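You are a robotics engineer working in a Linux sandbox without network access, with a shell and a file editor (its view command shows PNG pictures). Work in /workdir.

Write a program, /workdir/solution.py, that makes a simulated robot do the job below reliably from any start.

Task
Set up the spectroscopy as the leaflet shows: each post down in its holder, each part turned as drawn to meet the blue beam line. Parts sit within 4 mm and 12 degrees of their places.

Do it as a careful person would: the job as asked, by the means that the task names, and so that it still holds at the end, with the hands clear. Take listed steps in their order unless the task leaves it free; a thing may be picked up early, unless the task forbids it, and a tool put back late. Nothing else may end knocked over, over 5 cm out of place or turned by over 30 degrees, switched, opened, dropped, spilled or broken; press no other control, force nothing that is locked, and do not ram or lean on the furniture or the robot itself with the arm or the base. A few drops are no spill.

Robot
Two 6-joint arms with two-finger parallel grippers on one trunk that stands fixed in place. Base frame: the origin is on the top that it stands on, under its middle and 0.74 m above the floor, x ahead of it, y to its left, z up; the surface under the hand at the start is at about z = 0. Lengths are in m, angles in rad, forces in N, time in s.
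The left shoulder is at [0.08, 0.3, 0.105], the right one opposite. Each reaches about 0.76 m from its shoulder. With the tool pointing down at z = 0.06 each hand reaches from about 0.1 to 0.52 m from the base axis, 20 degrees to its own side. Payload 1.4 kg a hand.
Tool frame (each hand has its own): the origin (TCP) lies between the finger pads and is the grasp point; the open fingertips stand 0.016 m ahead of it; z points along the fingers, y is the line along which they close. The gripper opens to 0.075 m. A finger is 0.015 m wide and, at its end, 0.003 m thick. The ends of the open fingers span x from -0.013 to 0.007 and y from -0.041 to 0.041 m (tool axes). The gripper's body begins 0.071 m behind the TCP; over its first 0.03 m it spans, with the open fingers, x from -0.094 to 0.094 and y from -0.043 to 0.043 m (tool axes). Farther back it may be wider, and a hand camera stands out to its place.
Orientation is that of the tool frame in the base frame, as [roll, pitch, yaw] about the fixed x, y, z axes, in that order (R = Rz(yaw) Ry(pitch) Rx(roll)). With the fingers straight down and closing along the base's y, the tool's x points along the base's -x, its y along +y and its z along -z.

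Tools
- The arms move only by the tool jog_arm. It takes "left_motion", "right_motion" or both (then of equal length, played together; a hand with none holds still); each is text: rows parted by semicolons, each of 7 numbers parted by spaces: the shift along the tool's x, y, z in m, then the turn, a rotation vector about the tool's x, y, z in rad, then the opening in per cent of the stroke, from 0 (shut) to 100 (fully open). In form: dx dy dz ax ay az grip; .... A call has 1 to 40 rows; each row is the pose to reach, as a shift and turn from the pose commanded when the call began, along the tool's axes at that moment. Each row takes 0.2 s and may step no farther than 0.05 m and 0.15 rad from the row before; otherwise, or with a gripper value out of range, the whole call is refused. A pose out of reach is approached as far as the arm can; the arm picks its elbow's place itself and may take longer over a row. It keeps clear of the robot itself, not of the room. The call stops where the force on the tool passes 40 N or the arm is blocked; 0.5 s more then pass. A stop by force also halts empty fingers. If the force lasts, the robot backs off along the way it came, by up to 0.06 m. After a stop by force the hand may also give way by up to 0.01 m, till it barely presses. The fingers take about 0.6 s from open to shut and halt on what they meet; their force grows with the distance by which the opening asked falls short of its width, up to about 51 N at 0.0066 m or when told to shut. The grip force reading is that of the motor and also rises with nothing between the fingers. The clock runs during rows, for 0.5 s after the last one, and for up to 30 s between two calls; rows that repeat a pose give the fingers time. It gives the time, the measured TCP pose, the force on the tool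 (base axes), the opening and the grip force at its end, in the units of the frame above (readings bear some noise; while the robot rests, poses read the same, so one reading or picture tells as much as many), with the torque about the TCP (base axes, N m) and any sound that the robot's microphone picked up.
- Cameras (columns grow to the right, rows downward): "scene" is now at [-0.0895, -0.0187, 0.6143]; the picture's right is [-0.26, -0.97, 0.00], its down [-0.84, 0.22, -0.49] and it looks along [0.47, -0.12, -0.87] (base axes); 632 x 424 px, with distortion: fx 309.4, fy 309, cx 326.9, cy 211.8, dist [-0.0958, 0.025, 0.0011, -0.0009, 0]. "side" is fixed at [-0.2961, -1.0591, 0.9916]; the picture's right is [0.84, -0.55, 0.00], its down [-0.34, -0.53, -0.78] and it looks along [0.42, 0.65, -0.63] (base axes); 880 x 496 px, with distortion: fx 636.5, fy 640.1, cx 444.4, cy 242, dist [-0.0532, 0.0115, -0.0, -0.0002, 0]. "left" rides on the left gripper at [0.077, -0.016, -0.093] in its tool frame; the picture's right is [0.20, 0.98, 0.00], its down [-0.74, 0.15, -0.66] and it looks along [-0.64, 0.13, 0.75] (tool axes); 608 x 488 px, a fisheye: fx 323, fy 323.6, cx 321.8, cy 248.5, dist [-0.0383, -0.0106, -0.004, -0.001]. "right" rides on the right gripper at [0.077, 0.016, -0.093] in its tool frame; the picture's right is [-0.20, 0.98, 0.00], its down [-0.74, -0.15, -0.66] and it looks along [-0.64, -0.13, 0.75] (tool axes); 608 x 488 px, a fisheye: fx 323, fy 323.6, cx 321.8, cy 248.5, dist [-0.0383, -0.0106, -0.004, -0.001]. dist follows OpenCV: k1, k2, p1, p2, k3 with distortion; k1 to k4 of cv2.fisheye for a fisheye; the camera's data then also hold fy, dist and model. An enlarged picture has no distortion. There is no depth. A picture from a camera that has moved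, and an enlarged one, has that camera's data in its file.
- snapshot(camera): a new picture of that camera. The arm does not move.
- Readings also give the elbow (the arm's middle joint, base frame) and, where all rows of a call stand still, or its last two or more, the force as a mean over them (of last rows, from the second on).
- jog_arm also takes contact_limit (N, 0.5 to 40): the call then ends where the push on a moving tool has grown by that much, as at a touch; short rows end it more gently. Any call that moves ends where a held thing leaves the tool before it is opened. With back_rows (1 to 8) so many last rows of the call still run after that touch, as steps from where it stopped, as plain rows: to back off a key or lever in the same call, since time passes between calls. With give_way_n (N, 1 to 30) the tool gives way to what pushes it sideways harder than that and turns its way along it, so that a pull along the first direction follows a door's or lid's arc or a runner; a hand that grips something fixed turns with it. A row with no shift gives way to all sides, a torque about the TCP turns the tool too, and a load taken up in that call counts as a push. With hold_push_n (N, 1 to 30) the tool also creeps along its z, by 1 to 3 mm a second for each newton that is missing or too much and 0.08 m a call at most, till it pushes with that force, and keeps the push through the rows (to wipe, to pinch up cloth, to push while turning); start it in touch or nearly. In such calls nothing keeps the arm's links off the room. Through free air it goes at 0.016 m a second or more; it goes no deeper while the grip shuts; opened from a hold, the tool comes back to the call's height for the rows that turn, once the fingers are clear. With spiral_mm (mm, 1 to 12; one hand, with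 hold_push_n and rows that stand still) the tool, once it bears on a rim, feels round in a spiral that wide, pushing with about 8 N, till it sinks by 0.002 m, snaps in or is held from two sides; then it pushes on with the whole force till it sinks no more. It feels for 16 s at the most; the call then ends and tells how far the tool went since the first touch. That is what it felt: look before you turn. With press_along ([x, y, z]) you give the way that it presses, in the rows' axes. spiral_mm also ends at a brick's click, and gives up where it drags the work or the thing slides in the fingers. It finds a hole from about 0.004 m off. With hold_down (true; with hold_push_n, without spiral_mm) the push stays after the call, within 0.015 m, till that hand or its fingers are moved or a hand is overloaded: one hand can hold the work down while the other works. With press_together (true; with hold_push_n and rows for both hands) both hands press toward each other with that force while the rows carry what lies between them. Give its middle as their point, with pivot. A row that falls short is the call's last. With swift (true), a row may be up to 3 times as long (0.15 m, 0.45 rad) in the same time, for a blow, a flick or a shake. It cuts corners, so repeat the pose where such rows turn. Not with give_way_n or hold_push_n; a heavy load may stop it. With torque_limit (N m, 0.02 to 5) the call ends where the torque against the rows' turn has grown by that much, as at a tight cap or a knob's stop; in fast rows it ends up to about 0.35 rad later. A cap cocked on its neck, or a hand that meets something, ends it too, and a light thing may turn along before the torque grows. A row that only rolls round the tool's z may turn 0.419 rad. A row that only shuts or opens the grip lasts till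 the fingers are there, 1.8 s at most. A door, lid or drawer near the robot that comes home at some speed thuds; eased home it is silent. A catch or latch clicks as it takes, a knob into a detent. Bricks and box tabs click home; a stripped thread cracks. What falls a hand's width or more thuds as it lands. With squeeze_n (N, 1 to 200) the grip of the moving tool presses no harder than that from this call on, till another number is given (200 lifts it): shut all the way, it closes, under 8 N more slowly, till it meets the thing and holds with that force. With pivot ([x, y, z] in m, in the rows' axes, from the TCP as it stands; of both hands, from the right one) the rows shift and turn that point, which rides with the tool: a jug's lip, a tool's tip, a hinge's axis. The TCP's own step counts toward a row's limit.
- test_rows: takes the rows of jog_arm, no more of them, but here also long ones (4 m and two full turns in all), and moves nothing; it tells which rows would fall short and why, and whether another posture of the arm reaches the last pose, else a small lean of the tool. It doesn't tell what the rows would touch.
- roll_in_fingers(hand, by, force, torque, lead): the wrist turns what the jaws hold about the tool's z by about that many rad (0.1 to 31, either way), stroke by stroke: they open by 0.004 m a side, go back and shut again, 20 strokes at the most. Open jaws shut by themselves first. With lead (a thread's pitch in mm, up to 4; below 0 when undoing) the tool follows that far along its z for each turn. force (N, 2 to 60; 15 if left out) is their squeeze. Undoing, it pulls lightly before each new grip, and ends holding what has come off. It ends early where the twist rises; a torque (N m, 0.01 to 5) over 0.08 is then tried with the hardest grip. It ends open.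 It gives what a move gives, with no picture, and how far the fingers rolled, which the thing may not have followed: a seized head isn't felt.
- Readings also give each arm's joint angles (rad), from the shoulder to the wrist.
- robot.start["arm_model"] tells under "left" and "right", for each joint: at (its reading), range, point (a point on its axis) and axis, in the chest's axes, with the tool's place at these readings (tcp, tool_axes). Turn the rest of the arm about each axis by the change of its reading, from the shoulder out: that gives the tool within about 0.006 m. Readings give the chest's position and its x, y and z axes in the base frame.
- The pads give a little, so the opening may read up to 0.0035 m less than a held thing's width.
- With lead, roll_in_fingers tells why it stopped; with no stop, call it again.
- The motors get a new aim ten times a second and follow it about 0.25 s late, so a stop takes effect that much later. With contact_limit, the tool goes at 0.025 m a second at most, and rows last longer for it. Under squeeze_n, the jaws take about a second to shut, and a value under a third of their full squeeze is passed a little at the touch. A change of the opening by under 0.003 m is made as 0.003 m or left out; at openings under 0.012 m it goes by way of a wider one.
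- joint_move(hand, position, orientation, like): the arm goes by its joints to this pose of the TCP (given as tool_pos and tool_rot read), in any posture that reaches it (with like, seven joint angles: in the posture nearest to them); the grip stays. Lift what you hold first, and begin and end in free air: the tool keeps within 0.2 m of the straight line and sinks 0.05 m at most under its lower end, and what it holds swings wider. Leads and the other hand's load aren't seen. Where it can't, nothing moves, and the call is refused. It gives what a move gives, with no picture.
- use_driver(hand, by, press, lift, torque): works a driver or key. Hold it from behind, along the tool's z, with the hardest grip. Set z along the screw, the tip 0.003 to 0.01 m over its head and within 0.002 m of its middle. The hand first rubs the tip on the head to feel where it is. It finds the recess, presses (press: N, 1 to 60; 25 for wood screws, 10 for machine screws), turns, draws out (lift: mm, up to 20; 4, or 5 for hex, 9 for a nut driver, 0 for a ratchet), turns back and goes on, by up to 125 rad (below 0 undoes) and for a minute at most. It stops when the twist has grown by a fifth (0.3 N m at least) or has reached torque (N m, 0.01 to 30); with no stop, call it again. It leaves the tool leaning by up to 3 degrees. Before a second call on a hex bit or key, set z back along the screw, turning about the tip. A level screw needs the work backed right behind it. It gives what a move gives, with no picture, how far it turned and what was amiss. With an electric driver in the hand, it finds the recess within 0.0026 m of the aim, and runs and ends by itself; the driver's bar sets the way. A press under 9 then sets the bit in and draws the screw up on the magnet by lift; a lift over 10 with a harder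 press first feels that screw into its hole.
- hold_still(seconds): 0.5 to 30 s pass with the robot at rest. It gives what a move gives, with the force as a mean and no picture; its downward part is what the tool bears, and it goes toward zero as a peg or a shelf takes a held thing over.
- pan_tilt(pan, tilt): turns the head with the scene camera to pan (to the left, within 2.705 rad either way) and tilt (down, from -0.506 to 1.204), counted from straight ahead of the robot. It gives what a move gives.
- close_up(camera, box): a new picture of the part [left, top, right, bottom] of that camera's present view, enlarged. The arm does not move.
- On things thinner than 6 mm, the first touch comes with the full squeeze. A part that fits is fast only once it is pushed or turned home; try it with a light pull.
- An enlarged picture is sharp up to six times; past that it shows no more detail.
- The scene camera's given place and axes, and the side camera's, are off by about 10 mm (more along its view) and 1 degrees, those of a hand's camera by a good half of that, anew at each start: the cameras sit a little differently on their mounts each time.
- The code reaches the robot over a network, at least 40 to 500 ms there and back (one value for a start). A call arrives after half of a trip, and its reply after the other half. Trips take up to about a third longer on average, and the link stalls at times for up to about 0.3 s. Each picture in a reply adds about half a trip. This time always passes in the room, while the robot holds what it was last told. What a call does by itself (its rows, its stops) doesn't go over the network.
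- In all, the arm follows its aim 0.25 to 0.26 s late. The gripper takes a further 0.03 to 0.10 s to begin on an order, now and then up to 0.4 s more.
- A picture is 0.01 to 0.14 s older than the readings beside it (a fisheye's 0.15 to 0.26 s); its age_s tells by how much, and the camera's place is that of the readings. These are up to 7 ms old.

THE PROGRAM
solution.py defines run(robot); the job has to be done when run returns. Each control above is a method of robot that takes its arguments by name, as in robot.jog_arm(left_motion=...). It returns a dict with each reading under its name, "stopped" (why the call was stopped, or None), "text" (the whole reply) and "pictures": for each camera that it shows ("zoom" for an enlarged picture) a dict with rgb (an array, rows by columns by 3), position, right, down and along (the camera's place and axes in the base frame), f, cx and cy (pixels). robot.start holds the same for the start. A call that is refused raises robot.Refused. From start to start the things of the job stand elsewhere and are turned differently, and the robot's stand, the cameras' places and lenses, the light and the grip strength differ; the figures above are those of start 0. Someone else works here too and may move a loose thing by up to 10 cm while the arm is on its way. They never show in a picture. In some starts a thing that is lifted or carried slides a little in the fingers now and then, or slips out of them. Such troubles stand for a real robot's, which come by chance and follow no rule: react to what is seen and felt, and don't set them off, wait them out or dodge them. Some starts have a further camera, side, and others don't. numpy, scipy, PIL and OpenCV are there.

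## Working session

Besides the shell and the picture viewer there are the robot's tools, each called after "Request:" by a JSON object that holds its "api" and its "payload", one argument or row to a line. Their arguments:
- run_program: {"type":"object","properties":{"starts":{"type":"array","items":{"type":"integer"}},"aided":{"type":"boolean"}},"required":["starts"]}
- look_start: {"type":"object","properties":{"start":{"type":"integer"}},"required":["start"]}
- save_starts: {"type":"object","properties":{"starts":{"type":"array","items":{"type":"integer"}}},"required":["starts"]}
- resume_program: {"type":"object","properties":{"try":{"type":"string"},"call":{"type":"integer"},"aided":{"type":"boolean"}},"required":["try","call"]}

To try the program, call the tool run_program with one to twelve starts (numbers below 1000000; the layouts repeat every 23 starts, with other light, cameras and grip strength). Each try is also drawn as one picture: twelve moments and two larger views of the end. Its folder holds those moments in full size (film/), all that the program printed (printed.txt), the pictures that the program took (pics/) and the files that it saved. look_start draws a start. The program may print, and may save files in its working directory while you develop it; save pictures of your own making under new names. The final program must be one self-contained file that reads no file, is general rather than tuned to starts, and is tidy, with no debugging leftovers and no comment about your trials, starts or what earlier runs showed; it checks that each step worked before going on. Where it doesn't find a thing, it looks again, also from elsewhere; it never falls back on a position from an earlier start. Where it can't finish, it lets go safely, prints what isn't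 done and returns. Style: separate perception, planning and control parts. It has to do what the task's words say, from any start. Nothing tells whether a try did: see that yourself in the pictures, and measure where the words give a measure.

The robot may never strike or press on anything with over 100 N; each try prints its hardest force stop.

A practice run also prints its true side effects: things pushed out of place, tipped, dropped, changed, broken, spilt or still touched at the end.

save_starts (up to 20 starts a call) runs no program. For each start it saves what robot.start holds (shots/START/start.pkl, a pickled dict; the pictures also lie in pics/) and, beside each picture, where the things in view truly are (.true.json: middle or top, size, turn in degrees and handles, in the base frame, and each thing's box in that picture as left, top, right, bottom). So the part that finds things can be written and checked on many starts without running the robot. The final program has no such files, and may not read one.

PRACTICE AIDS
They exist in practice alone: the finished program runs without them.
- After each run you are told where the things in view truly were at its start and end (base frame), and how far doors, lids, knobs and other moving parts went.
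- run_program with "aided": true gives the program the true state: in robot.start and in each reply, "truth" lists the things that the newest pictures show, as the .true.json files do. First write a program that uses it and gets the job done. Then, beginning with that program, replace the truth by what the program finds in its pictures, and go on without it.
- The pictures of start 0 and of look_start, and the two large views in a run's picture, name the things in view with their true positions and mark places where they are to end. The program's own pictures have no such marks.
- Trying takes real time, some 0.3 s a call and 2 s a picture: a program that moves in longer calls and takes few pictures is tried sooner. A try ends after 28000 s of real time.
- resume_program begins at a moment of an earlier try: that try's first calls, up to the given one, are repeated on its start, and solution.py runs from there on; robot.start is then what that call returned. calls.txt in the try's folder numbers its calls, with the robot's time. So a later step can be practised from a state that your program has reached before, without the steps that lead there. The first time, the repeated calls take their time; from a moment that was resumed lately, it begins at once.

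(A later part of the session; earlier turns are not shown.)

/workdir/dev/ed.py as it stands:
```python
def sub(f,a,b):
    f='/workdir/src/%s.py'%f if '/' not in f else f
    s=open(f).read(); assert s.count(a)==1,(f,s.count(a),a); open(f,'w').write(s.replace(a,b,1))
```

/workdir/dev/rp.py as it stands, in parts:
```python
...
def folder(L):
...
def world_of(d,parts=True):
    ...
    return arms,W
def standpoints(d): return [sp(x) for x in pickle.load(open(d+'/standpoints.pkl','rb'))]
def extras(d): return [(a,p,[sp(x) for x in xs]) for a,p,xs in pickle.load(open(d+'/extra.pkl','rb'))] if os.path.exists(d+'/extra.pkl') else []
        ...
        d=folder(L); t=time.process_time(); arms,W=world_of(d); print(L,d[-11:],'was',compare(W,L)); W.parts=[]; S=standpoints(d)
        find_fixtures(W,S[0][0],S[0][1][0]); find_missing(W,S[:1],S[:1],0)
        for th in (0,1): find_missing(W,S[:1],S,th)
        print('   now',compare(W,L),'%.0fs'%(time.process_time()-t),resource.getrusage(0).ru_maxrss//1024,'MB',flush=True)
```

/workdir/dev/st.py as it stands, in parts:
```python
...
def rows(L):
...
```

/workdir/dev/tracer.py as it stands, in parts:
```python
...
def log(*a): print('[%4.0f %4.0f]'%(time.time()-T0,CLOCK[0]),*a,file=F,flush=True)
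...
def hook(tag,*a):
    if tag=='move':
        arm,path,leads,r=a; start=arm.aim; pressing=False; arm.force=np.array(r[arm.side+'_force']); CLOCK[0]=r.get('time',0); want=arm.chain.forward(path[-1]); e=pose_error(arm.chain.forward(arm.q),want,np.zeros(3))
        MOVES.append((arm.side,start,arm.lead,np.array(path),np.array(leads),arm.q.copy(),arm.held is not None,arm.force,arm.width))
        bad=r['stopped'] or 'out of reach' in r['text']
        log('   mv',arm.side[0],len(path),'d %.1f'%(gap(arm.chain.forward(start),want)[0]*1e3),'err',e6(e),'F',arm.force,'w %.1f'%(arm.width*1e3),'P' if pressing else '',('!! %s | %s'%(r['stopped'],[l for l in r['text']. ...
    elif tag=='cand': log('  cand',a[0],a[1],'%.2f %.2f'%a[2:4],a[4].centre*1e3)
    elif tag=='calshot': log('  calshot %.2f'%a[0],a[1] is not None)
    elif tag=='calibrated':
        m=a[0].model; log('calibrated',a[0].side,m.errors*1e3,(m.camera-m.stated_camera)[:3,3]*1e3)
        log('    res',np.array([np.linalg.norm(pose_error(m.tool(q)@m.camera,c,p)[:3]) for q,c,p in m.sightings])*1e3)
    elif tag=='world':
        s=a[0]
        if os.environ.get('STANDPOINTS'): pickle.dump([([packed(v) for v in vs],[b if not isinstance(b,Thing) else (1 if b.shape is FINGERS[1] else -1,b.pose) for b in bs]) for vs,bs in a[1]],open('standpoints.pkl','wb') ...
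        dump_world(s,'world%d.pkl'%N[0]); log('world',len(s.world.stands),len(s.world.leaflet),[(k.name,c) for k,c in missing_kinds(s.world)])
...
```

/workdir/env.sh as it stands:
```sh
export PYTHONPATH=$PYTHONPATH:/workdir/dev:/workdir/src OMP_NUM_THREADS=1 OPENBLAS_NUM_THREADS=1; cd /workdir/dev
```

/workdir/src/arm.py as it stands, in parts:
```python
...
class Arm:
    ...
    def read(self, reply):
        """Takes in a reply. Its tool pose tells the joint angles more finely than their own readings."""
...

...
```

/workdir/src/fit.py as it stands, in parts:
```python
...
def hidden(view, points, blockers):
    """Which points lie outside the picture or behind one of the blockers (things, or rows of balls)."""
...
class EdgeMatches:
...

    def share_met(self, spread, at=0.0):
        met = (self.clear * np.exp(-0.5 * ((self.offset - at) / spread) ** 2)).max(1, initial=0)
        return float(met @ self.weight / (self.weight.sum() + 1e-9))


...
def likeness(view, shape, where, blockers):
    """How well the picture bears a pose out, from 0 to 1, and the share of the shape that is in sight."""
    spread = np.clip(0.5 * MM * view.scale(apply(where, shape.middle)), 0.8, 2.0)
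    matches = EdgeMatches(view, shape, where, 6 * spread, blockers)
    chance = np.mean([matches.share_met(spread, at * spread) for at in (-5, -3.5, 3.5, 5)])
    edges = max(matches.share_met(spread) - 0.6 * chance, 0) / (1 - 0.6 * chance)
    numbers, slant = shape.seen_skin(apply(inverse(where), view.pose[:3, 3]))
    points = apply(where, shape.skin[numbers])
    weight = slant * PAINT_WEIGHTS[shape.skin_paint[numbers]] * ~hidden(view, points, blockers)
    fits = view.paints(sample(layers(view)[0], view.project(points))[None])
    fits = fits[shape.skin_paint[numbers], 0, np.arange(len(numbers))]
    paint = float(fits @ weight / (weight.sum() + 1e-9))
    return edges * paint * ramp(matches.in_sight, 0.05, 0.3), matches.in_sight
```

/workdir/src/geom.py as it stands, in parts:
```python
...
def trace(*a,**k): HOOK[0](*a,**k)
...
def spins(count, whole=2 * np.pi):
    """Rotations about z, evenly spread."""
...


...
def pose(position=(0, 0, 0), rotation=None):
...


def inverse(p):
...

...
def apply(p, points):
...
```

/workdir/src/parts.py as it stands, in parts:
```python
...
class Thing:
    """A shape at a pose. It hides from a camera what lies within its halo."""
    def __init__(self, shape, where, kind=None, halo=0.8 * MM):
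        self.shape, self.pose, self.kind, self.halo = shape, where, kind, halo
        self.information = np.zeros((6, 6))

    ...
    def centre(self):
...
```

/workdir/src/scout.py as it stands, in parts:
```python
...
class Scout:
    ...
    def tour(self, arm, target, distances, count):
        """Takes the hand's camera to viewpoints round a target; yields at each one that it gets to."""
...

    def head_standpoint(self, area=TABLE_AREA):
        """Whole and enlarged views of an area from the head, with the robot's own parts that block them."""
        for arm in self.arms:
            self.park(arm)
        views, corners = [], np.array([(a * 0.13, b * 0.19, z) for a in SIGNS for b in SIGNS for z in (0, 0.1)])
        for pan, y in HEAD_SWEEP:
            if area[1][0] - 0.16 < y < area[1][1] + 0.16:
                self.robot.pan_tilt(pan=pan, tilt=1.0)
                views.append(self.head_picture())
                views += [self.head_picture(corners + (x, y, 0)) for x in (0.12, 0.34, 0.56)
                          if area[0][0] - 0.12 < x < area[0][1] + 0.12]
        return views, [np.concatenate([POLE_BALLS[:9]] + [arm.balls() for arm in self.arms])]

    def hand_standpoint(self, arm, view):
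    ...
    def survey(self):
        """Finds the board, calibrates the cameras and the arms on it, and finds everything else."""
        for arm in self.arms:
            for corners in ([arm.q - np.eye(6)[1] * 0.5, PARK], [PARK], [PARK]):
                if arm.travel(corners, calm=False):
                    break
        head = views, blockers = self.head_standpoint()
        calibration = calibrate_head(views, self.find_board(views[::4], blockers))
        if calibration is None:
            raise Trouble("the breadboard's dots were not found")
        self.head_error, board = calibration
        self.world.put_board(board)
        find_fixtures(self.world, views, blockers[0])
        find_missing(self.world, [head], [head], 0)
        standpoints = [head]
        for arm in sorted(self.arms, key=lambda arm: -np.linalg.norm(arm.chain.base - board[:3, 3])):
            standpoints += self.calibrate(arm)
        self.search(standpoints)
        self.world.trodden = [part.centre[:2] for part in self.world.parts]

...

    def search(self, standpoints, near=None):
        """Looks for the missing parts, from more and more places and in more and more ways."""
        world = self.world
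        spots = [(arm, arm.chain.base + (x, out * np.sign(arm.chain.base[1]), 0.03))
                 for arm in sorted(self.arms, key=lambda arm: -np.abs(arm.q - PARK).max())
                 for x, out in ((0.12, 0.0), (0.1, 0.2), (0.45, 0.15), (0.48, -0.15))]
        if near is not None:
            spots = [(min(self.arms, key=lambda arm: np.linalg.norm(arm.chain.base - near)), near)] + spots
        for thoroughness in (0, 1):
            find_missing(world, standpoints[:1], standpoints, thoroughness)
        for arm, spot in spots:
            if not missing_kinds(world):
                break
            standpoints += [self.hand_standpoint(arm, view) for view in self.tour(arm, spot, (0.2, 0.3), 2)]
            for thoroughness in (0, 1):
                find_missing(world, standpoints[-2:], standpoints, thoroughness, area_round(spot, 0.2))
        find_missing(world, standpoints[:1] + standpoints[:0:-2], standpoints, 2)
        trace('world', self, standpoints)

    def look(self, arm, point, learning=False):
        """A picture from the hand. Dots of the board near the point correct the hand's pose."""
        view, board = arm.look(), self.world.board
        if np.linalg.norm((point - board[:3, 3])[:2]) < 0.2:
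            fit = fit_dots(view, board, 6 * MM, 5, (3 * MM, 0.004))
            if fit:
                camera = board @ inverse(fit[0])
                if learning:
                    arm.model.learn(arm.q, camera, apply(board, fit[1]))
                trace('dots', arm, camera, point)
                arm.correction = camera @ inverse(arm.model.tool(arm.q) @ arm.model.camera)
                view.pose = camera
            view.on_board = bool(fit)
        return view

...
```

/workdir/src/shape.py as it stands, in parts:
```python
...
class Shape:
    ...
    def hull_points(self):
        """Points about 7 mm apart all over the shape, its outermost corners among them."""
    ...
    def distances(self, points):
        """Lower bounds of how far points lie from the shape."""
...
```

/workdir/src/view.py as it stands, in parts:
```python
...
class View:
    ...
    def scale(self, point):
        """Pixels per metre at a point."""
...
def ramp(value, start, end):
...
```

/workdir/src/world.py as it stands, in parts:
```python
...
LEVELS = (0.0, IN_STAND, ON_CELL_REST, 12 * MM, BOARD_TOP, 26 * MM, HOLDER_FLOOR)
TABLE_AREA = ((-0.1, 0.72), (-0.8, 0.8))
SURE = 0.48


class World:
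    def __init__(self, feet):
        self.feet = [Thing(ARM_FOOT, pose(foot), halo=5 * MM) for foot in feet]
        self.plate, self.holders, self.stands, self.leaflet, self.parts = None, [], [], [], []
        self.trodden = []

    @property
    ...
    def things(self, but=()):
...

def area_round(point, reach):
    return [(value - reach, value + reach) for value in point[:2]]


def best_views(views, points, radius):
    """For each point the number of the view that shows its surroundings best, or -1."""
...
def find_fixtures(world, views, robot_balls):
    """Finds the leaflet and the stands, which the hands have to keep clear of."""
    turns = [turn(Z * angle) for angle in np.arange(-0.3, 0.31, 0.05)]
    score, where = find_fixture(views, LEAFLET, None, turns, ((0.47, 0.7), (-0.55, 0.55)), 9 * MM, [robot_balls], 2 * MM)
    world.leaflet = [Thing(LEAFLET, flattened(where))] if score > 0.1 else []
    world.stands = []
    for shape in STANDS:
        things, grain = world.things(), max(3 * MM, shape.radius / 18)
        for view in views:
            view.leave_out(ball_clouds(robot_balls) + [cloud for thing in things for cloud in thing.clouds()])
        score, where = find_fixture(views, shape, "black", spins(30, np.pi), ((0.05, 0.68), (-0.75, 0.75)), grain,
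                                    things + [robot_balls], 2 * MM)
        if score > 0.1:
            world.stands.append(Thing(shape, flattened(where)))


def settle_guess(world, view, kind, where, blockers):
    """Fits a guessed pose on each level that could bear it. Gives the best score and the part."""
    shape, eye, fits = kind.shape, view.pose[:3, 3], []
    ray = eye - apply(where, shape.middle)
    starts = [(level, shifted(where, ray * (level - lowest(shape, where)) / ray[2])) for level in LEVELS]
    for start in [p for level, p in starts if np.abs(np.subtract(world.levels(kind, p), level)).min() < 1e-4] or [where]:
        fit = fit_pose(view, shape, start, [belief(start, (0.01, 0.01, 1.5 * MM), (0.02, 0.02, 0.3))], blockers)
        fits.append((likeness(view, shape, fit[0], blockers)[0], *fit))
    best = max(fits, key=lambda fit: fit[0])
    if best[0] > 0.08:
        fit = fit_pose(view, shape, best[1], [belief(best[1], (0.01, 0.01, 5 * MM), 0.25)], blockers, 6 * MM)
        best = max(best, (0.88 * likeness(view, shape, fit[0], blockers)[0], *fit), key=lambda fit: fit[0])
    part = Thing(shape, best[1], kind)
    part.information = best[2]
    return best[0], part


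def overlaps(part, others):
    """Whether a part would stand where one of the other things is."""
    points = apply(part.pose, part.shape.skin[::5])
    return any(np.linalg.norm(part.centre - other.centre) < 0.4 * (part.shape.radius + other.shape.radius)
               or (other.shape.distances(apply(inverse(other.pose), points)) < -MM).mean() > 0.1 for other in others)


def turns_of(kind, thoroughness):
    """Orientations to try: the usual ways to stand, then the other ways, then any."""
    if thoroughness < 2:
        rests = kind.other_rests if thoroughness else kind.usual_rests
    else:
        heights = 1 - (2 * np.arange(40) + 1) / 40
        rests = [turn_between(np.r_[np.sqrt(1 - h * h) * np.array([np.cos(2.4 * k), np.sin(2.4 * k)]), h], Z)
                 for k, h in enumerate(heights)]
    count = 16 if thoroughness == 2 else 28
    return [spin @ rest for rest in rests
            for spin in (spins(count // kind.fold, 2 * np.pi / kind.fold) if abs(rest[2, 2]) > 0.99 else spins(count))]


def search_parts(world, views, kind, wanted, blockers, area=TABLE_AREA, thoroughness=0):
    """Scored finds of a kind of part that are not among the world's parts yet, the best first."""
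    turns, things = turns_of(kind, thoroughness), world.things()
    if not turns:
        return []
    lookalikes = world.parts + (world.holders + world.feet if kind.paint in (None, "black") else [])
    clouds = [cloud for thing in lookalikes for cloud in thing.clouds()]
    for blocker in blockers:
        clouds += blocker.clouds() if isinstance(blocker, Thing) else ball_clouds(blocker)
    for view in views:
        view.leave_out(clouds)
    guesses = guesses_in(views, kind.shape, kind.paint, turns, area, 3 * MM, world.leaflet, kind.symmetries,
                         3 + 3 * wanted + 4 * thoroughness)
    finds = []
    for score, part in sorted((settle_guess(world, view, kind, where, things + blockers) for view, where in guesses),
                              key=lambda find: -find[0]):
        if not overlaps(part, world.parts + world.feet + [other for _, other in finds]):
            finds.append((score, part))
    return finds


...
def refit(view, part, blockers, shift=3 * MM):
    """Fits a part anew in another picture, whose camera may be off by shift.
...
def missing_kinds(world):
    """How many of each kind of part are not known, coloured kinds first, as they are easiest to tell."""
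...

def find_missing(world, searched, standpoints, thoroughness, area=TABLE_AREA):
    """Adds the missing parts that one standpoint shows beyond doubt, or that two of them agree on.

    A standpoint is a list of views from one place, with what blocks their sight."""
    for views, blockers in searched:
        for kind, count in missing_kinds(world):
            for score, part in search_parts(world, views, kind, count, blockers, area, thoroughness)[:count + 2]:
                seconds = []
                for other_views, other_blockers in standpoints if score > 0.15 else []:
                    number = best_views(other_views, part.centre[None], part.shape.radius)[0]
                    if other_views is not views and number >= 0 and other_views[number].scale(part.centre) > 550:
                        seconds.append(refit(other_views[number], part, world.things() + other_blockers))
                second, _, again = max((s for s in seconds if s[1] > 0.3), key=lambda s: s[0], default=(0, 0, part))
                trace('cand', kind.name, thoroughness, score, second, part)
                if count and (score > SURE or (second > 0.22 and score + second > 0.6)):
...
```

View /workdir/pics/a.png

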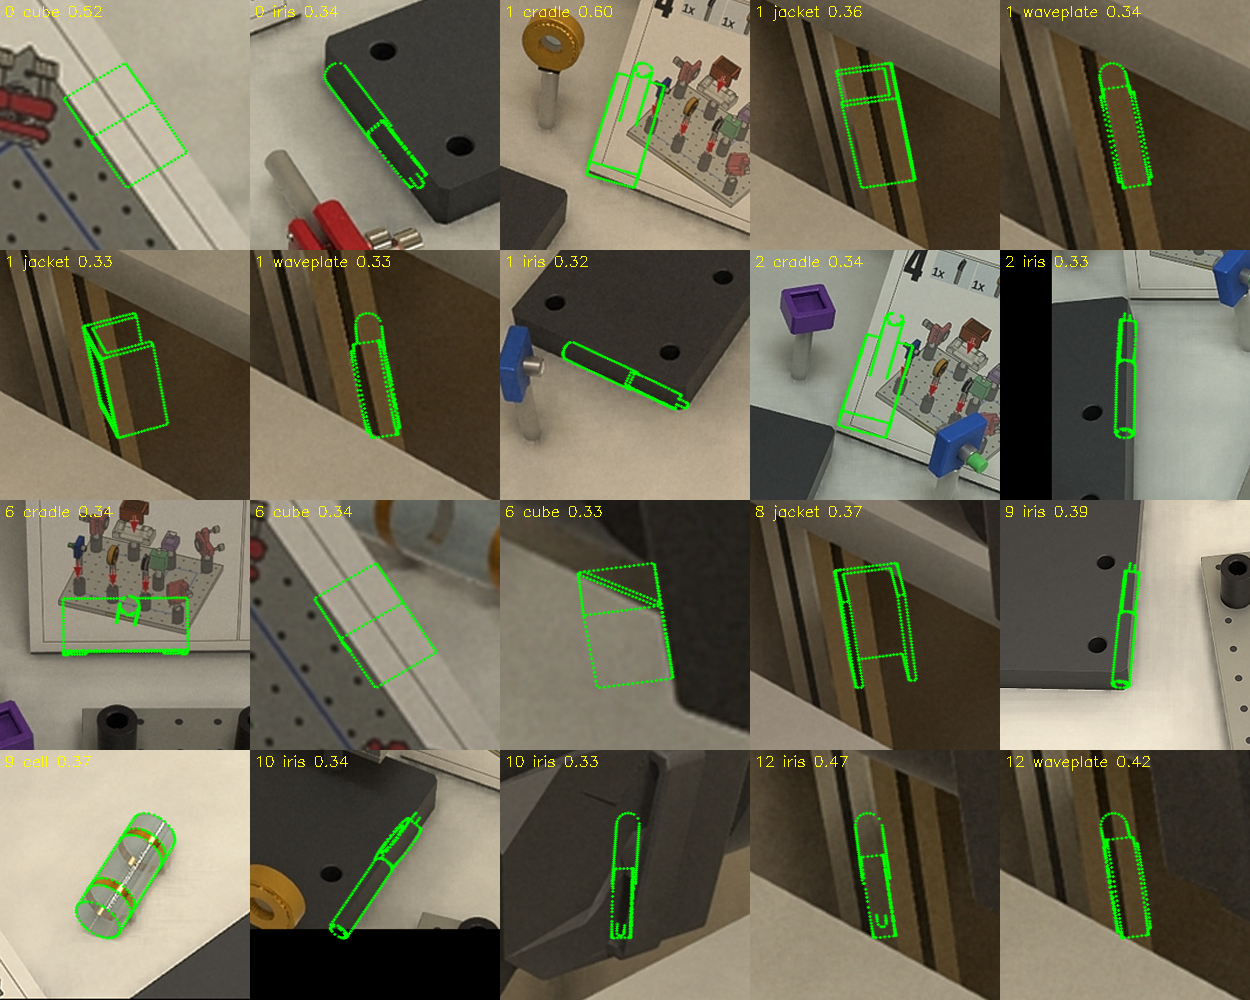

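```bash
. /workdir/env.sh; cat > /tmp/e1.py <<'EOF'
from ed import sub
sub('fit','''    def share_met(self, spread, at=0.0):
        met = (self.clear * np.exp(-0.5 * ((self.offset - at) / spread) ** 2)).max(1, initial=0)
        return float(met @ self.weight / (self.weight.sum() + 1e-9))
''','''    def share_met(self, spread):
        """The share of the edges that are met beyond chance, all directions counting about alike."""
        met = [(self.clear * np.exp(-0.5 * (self.offset / spread - at) ** 2)).max(1, initial=0)
               for at in (0, -5, -3.5, 3.5, 5)]
        angles = np.arctan2(self.normal[:, 1], self.normal[:, 0])
        weights = self.weight * np.cos(angles - np.arange(6)[:, None] * np.pi / 6) ** 10
        counts = weights.sum(1) / (weights.sum() + 1e-9)
        chance = CH[0] * np.mean(met[1:], axis=0) @ weights.T / (weights.sum(1) + 1e-9)
        shares = np.maximum(weights @ met[0] / (weights.sum(1) + 1e-9) - chance, 0) / (1 - chance)
        return float(np.average((shares + 0.02) ** CH[2], weights=counts ** CH[1] + 1e-9) ** (1 / CH[2]))
CH=[.6,1,1]
''')
sub('fit','''    chance = np.mean([matches.share_met(spread, at * spread) for at in (-5, -3.5, 3.5, 5)])
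    edges = max(matches.share_met(spread) - 0.6 * chance, 0) / (1 - 0.6 * chance)
''','')
sub('fit','return edges * paint','return matches.share_met(spread) * paint')
EOF
python /tmp/e1.py; cat > /tmp/r.py <<'EOF'
from rp import *
import fit
V=[(.6,1,1),(.6,.5,1),(.6,.25,1),(.6,.5,.3),(.6,.25,.3),(.9,.25,.3),(.6,.25,-.3)]; out=[]
for L in map(int,sys.argv[1:]):
    d=folder(L); arms,W=world_of(d); S=standpoints(d)+[x for e in extras(d) for x in e[2]]; known=W.parts; W.parts=[]; find_fixtures(W,S[0][0],S[0][1][0])
    for true,th,n,score,where,info,ev in pickle.load(open('/tmp/cands%d.pkl'%L,'rb')):
        p=Thing(KINDS[n].shape,where,KINDS[n]); p.information=info; true=true or (L,n,th)==(9,'cell',0) and score>.5
        if abs(p.centre[1]-W.leaflet[0].centre[1])>.6 or true and th: continue
        W.parts=[k for k in known if np.linalg.norm(k.centre-p.centre)>.02]; rows=[]
        for k,(views,blockers) in enumerate(S):
            b=best_views(views,p.centre[None],p.shape.radius)[0]
            if b<0 or views[b].scale(p.centre)<550: continue
            v=views[b]; w=refit(v,p,W.things()+blockers)[2].pose if k else where; r=[]
            for c in V: fit.CH[:]=c; sc,ins=likeness(v,p.shape,w,W.things()+blockers); r.append(sc)
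            rows.append((k,ins,v.scale(p.centre),*r))
        out.append((L,true,th,n,np.array(rows)))
pickle.dump(out,open('/tmp/sc%s.pkl'%sys.argv[1],'wb'))
EOF
python /tmp/r.py 0 1 2 6 & python /tmp/r.py 8 9 10 12; wait; cat > /tmp/s.py <<'EOF'
from rp import *
C=pickle.load(open('/tmp/sc0.pkl','rb'))+pickle.load(open('/tmp/sc8.pkl','rb'))
for j in range(7):
    def first(c): r=c[4]; return r[0,3+j]*ramp(r[0,1],.1,.5)
    def mean(c): r=c[4]; w=ramp(r[:,1],.25,.8)*ramp(r[:,2],400,1200); return r[:,3+j]@w/(w.sum()+.25)
    for f in (first,mean):
        T=sorted(f(c) for c in C if c[1]); F=sorted((f(c) for c in C if not c[1]),reverse=True)
        print(j,f.__name__,'T',np.array(T[:7]),'%.2f'%np.median(T),'F',np.array(F[:6]))
EOF
python /tmp/s.py
```

```text
0 first T [0.17 0.21 0.34 0.36 0.41 0.41 0.42] 0.57 F [0.51 0.5  0.48 0.47 0.45 0.45]
0 mean T [0.11 0.14 0.31 0.31 0.32 0.32 0.32] 0.42 F [0.36 0.32 0.32 0.32 0.31 0.3 ]
1 first T [0.17 0.2  0.34 0.35 0.42 0.42 0.43] 0.57 F [0.47 0.46 0.45 0.45 0.44 0.43]
1 mean T [0.11 0.14 0.3  0.31 0.31 0.32 0.32] 0.42 F [0.31 0.29 0.29 0.28 0.27 0.27]
2 first T [0.17 0.19 0.34 0.34 0.41 0.42 0.43] 0.57 F [0.46 0.45 0.45 0.44 0.42 0.42]
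2 mean T [0.11 0.14 0.3  0.31 0.31 0.32 0.32] 0.42 F [0.28 0.28 0.27 0.27 0.26 0.26]
3 first T [0.16 0.19 0.34 0.34 0.41 0.41 0.43] 0.57 F [0.45 0.45 0.45 0.42 0.42 0.41]
3 mean T [0.1  0.14 0.29 0.31 0.31 0.32 0.32] 0.42 F [0.28 0.26 0.25 0.25 0.24 0.24]
4 first T [0.16 0.18 0.33 0.34 0.41 0.42 0.43] 0.57 F [0.45 0.45 0.43 0.42 0.42 0.39]
4 mean T [0.1  0.14 0.29 0.31 0.31 0.32 0.32] 0.42 F [0.27 0.25 0.24 0.24 0.23 0.22]
5 first T [0.13 0.15 0.29 0.33 0.38 0.4  0.41] 0.56 F [0.44 0.44 0.41 0.41 0.41 0.38]
5 mean T [0.08 0.11 0.26 0.29 0.3  0.3  0.3 ] 0.40 F [0.26 0.23 0.22 0.22 0.22 0.22]
6 first T [0.15 0.17 0.33 0.34 0.4  0.41 0.43] 0.57 F [0.45 0.44 0.42 0.42 0.41 0.37]
6 mean T [0.1  0.13 0.28 0.3  0.31 0.32 0.32] 0.41 F [0.26 0.23 0.22 0.22 0.2  0.2 ]
```

```bash
. /workdir/env.sh; cat > /tmp/e1.py <<'EOF'
from ed import sub
sub('fit','chance = CH[0] *','chance = 0.6 *')
sub('fit','''float(np.average((shares + 0.02) ** CH[2], weights=counts ** CH[1] + 1e-9) ** (1 / CH[2]))
CH=[.6,1,1]
''','''float(np.average((shares + 0.02) ** 0.3, weights=counts ** 0.25 + 1e-9) ** (1 / 0.3))
''')
sub('world','''TABLE_AREA = ((-0.1, 0.72), (-0.8, 0.8))
SURE = 0.48
''','''SURE, BORNE_OUT = 0.48, 0.29
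''')
sub('world','''        self.trodden = []
''','''        self.area, self.trodden = ((-0.1, 0.72), (-0.8, 0.8)), []
''')
sub('world','''def area_round(point, reach):
    return [(value - reach, value + reach) for value in point[:2]]
''','''def area_round(point, reach, within=((-1, 1), (-1, 1))):
    return [(max(value - reach, low), min(value + reach, high)) for value, (low, high) in zip(point, within)]
''')
sub('world','''    world.stands = []
    for shape''','''    world.area = area_round(where[:3, 3], 0.62, world.area) if world.leaflet else world.area
    world.stands = []
    for shape''')
sub('world','''spins(30, np.pi), ((0.05, 0.68), (-0.75, 0.75)), grain,
                                    things + [robot_balls], 2 * MM)
        if score > 0.1:''','''spins(30, np.pi), ((0.05, 0.68), world.area[1]), grain,
                                    things + [robot_balls], 2 * MM)
        trace('fixture', score, where)
        if score > 0.1:''')
s=open('/workdir/src/world.py').read()
a=s.index('def overlaps'); b=s.index('def turns_of')
s=s[:a]+'''def overlaps(world, part, parts):
    """Whether a part would stand where one of the parts or something else is."""
    points, upright = apply(part.pose, part.shape.skin[::5]), part.kind.has_post and part.pose[2, 2] > 0.95
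    solids = parts + world.feet + world.leaflet + ([] if upright else world.stands + world.holders)
    return (any(np.linalg.norm(part.centre - other.centre) < 0.4 * min(part.shape.radius, other.shape.radius)
                for other in parts)
            or any((other.shape.distances(apply(inverse(other.pose), points)) < -MM).mean() > 0.1 for other in solids))


'''+s[b:]
a=s.index('def find_missing')
s=s[:a]+'''def credit(world, part, standpoints):
    """How well the standpoints with the best sight of a part bear it out, and how many they count for.

    A standpoint is a list of views from one place, with what blocks their sight."""
    sights = []
    for views, blockers in standpoints:
        number = best_views(views, part.centre[None], part.shape.radius)[0]
        if number >= 0 and views[number].scale(part.centre) > 550:
            view, blockers = views[number], world.things(but=[part]) + blockers
            open_share = 1 - hidden(view, apply(part.pose, part.shape.hull_points[::4]), blockers).mean()
            sights.append((open_share * view.scale(part.centre), view, blockers))
    total, weights, best = 0.0, 0.0, (0.2, part)
    for _, view, blockers in sorted(sights, key=lambda sight: -sight[0])[:5]:
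        score, in_sight, again = refit(view, part, blockers)
        weight = ramp(in_sight, 0.25, 0.8) * ramp(view.scale(part.centre), 400, 1200)
        total, weights = total + weight * score, weights + weight
        if view is not part.seen_in:
            best = max(best, (weight * score, again), key=lambda pair: pair[0])
    return total / (weights + 0.25), weights, best[1]


def find_missing(world, searched, standpoints, thoroughness, area):
    """Adds the missing parts that one view shows beyond doubt, or that several agree on.

    Gives the scored finds that remain in doubt."""
    doubtful = []
    for views, blockers in searched:
        for kind, count in missing_kinds(world):
            finds = search_parts(world, views, kind, count, blockers, area, thoroughness)[:count + 2]
            for score, part in (find for find in finds if count and find[0] > 0.13):
                share, weight, again = credit(world, part, standpoints)
                trace('cand', kind.name, thoroughness, score, share, weight, part)
                if (share > BORNE_OUT and weight > 1.5) or (score > SURE and not thoroughness and share > 0.2):
                    world.parts.append(again)
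                    count -= 1
                else:
                    doubtful.append((max(share, 0.6 * score) / (1 + thoroughness), part))
    return doubtful
'''
open('/workdir/src/world.py','w').write(s)
sub('world','''        fits.append((likeness(view, shape, fit[0], blockers)[0], *fit))
''','''        fits.append((rated(fit[0]), *fit))
''')
sub('world','''    ray = eye - apply(where, shape.middle)
''','''    ray = eye - apply(where, shape.middle)

    def rated(fitted):
        score, in_sight = likeness(view, shape, fitted, blockers)
        return score * ramp(in_sight, 0.1, 0.45)

''')
sub('world','(0.88 * likeness(view, shape, fit[0], blockers)[0], *fit)','(0.88 * rated(fit[0]), *fit)')
sub('world','part.information = best[2]','part.information, part.seen_in = best[2], view')
sub('parts','self.information = np.zeros((6, 6))','self.information, self.seen_in = np.zeros((6, 6)), None')
sub('world','area=TABLE_AREA, thoroughness=0','area, thoroughness')
sub('world','if not overlaps(part, world.parts + world.feet + [other for _, other in finds]):','if not overlaps(world, part, world.parts + [other for _, other in finds]):')
sub('scout','def head_standpoint(self, area=TABLE_AREA):','def head_standpoint(self, area):')
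sub('scout','self.head_standpoint()','self.head_standpoint(self.world.area)')
sub('scout','find_missing(self.world, [head], [head], 0)','find_missing(self.world, [head], [head], 0, self.world.area)')
s=open('/workdir/src/scout.py').read()
a=s.index('    def search('); b=s.index('    def look(')
s=s[:a]+'''    def search(self, standpoints, near=()):
        """Looks for the missing parts: where they may be, then all over, and in more and more ways."""
        world, hints, visited = self.world, [], []
        for thoroughness in (0, 1):
            hints += find_missing(world, standpoints[:1], standpoints, thoroughness, world.area)
        sweep = [(arm.chain.base + (x, out * np.sign(arm.chain.base[1]), 0.03), 0.2)
                 for arm in sorted(self.arms, key=lambda arm: -np.abs(arm.q - PARK).max())
                 for x, out in ((0.12, 0.0), (0.1, 0.2), (0.45, 0.15), (0.48, -0.15))]
        spots = [(point, 0.13) for point in near]
        while missing_kinds(world) and len(visited) < 20:
            hints = [(score, part) for score, part in hints if part.kind in dict(missing_kinds(world))
                     and all(np.linalg.norm(part.centre - spot) > 0.03 for spot in visited)]
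            score, part = max(hints, key=lambda hint: hint[0], default=(0, None))
            if not spots and score < (0.14 if sweep and len(visited) % 2 else 0.08) and not sweep:
                break
            spot, reach = (spots.pop() if spots else (part.centre, 0.04) if score > 0.08 + 0.02 * len(visited)
                           or not sweep else sweep.pop(0))
            visited.append(spot)
            arm = min(self.arms, key=lambda arm: np.linalg.norm(arm.chain.base - spot))
            fresh = [self.hand_standpoint(arm, view) for view in self.tour(arm, spot, (0.17, 0.28), 2)]
            standpoints += fresh
            for thoroughness in range(2 + (reach < 0.15)):
                hints += find_missing(world, fresh, standpoints, thoroughness, area_round(spot, reach, world.area))
        find_missing(world, standpoints[:1] + standpoints[:0:-2], standpoints, 2, world.area)
        trace('world', self, standpoints)

'''+s[b:]
open('/workdir/src/scout.py','w').write(s)
sub('scout',"if not spots and score < (0.14 if sweep and len(visited) % 2 else 0.08) and not sweep:","if not spots and not sweep and score < 0.08:")
sub('/workdir/dev/tracer.py',"log('  cand',a[0],a[1],'%.2f %.2f'%a[2:4],a[4].centre*1e3)","log('  cand',a[0],a[1],'%.2f %.2f w%.1f'%a[2:5],a[5].centre*1e3)\n    elif tag=='fixture': log('  fixture %.2f'%a[0],None if a[1] is None else a[1][:2,3]*1e3)")
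sub('/workdir/dev/rp.py',"""find_missing(W,S[:1],S[:1],0)
        for th in (0,1): find_missing(W,S[:1],S,th)
""","""find_missing(W,S[:1],S[:1],0,W.area)
        H=[h for th in (0,1) for h in find_missing(W,S[:1],S[:13],th,W.area)]; print('   hints',[(p.kind.name,round(float(s),2),np.round(p.centre*1e3).tolist()) for s,p in sorted(H,key=lambda h:-h[0]) if p.kind in dict(missing_kinds(W))][:3])
""")
EOF
python /tmp/e1.py; python rp.py 0 1 2 6 > /tmp/a.txt & python rp.py 8 9 10 12 > /tmp/b.txt; wait; cat /tmp/a.txt /tmp/b.txt | grep -v "was\|hints \[\]"
```

```text
   hints [('iris', 0.15, [405.0, 75.0, 55.0]), ('iris', 0.11, [350.0, 74.0, 54.0]), ('iris', 0.06, [416.0, 77.0, 39.0])]
   now ['MISSED black iris [ 137. -319.   51.]'] 19s 326 MB
   hints [('cradle', 0.41, [159.0, 452.0, 35.0]), ('cradle', 0.15, [485.0, 42.0, 35.0]), ('cradle', 0.14, [187.0, 15.0, 58.0])]
   now ['MISSED cell cradle [158. 448.  36.]'] 25s 355 MB
   hints [('mirror', 0.32, [532.0, -436.0, 22.0]), ('mirror', 0.17, [305.0, -123.0, 22.0]), ('mirror', 0.14, [268.0, 237.0, 61.0])]
   now ['MISSED red mirror [ 534. -429.   22.]'] 20s 394 MB
   hints [('mirror', 0.35, [168.0, -389.0, 23.0]), ('mirror', 0.33, [102.0, 137.0, 22.0]), ('mirror', 0.14, [141.0, 171.0, 24.0])]
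   now ['MISSED red mirror [ 99. 141.  22.]', 'MISSED red mirror [ 169. -389.   22.]'] 16s 394 MB
   hints [('cradle', 0.31, [568.0, 279.0, 36.0]), ('cradle', 0.18, [526.0, -9.0, 32.0]), ('cradle', 0.17, [535.0, -55.0, 36.0])]
   now ['MISSED cell cradle [559. 289.  36.]'] 23s 340 MB
   hints [('cradle', 0.25, [606.0, 117.0, 36.0]), ('cradle', 0.17, [525.0, -139.0, 31.0]), ('cradle', 0.13, [527.0, -42.0, 36.0])]
   now ['MISSED cell cradle [600. 131.  36.]'] 21s 347 MB
   hints [('cradle', 0.29, [453.0, 341.0, 40.0]), ('cradle', 0.19, [522.0, 11.0, 35.0]), ('cradle', 0.17, [525.0, 111.0, 36.0])]
   now ['MISSED cell cradle [455. 335.  40.]'] 20s 347 MB
   hints [('waveplate', 0.28, [173.0, 217.0, 48.0]), ('waveplate', 0.17, [528.0, -631.0, 49.0]), ('cube', 0.16, [716.0, -257.0, 10.0])]
   now ['MISSED gold waveplate [171. 217.  48.]', 'MISSED polarising cube [ 596. -337.   10.]'] 21s 366 MB
```

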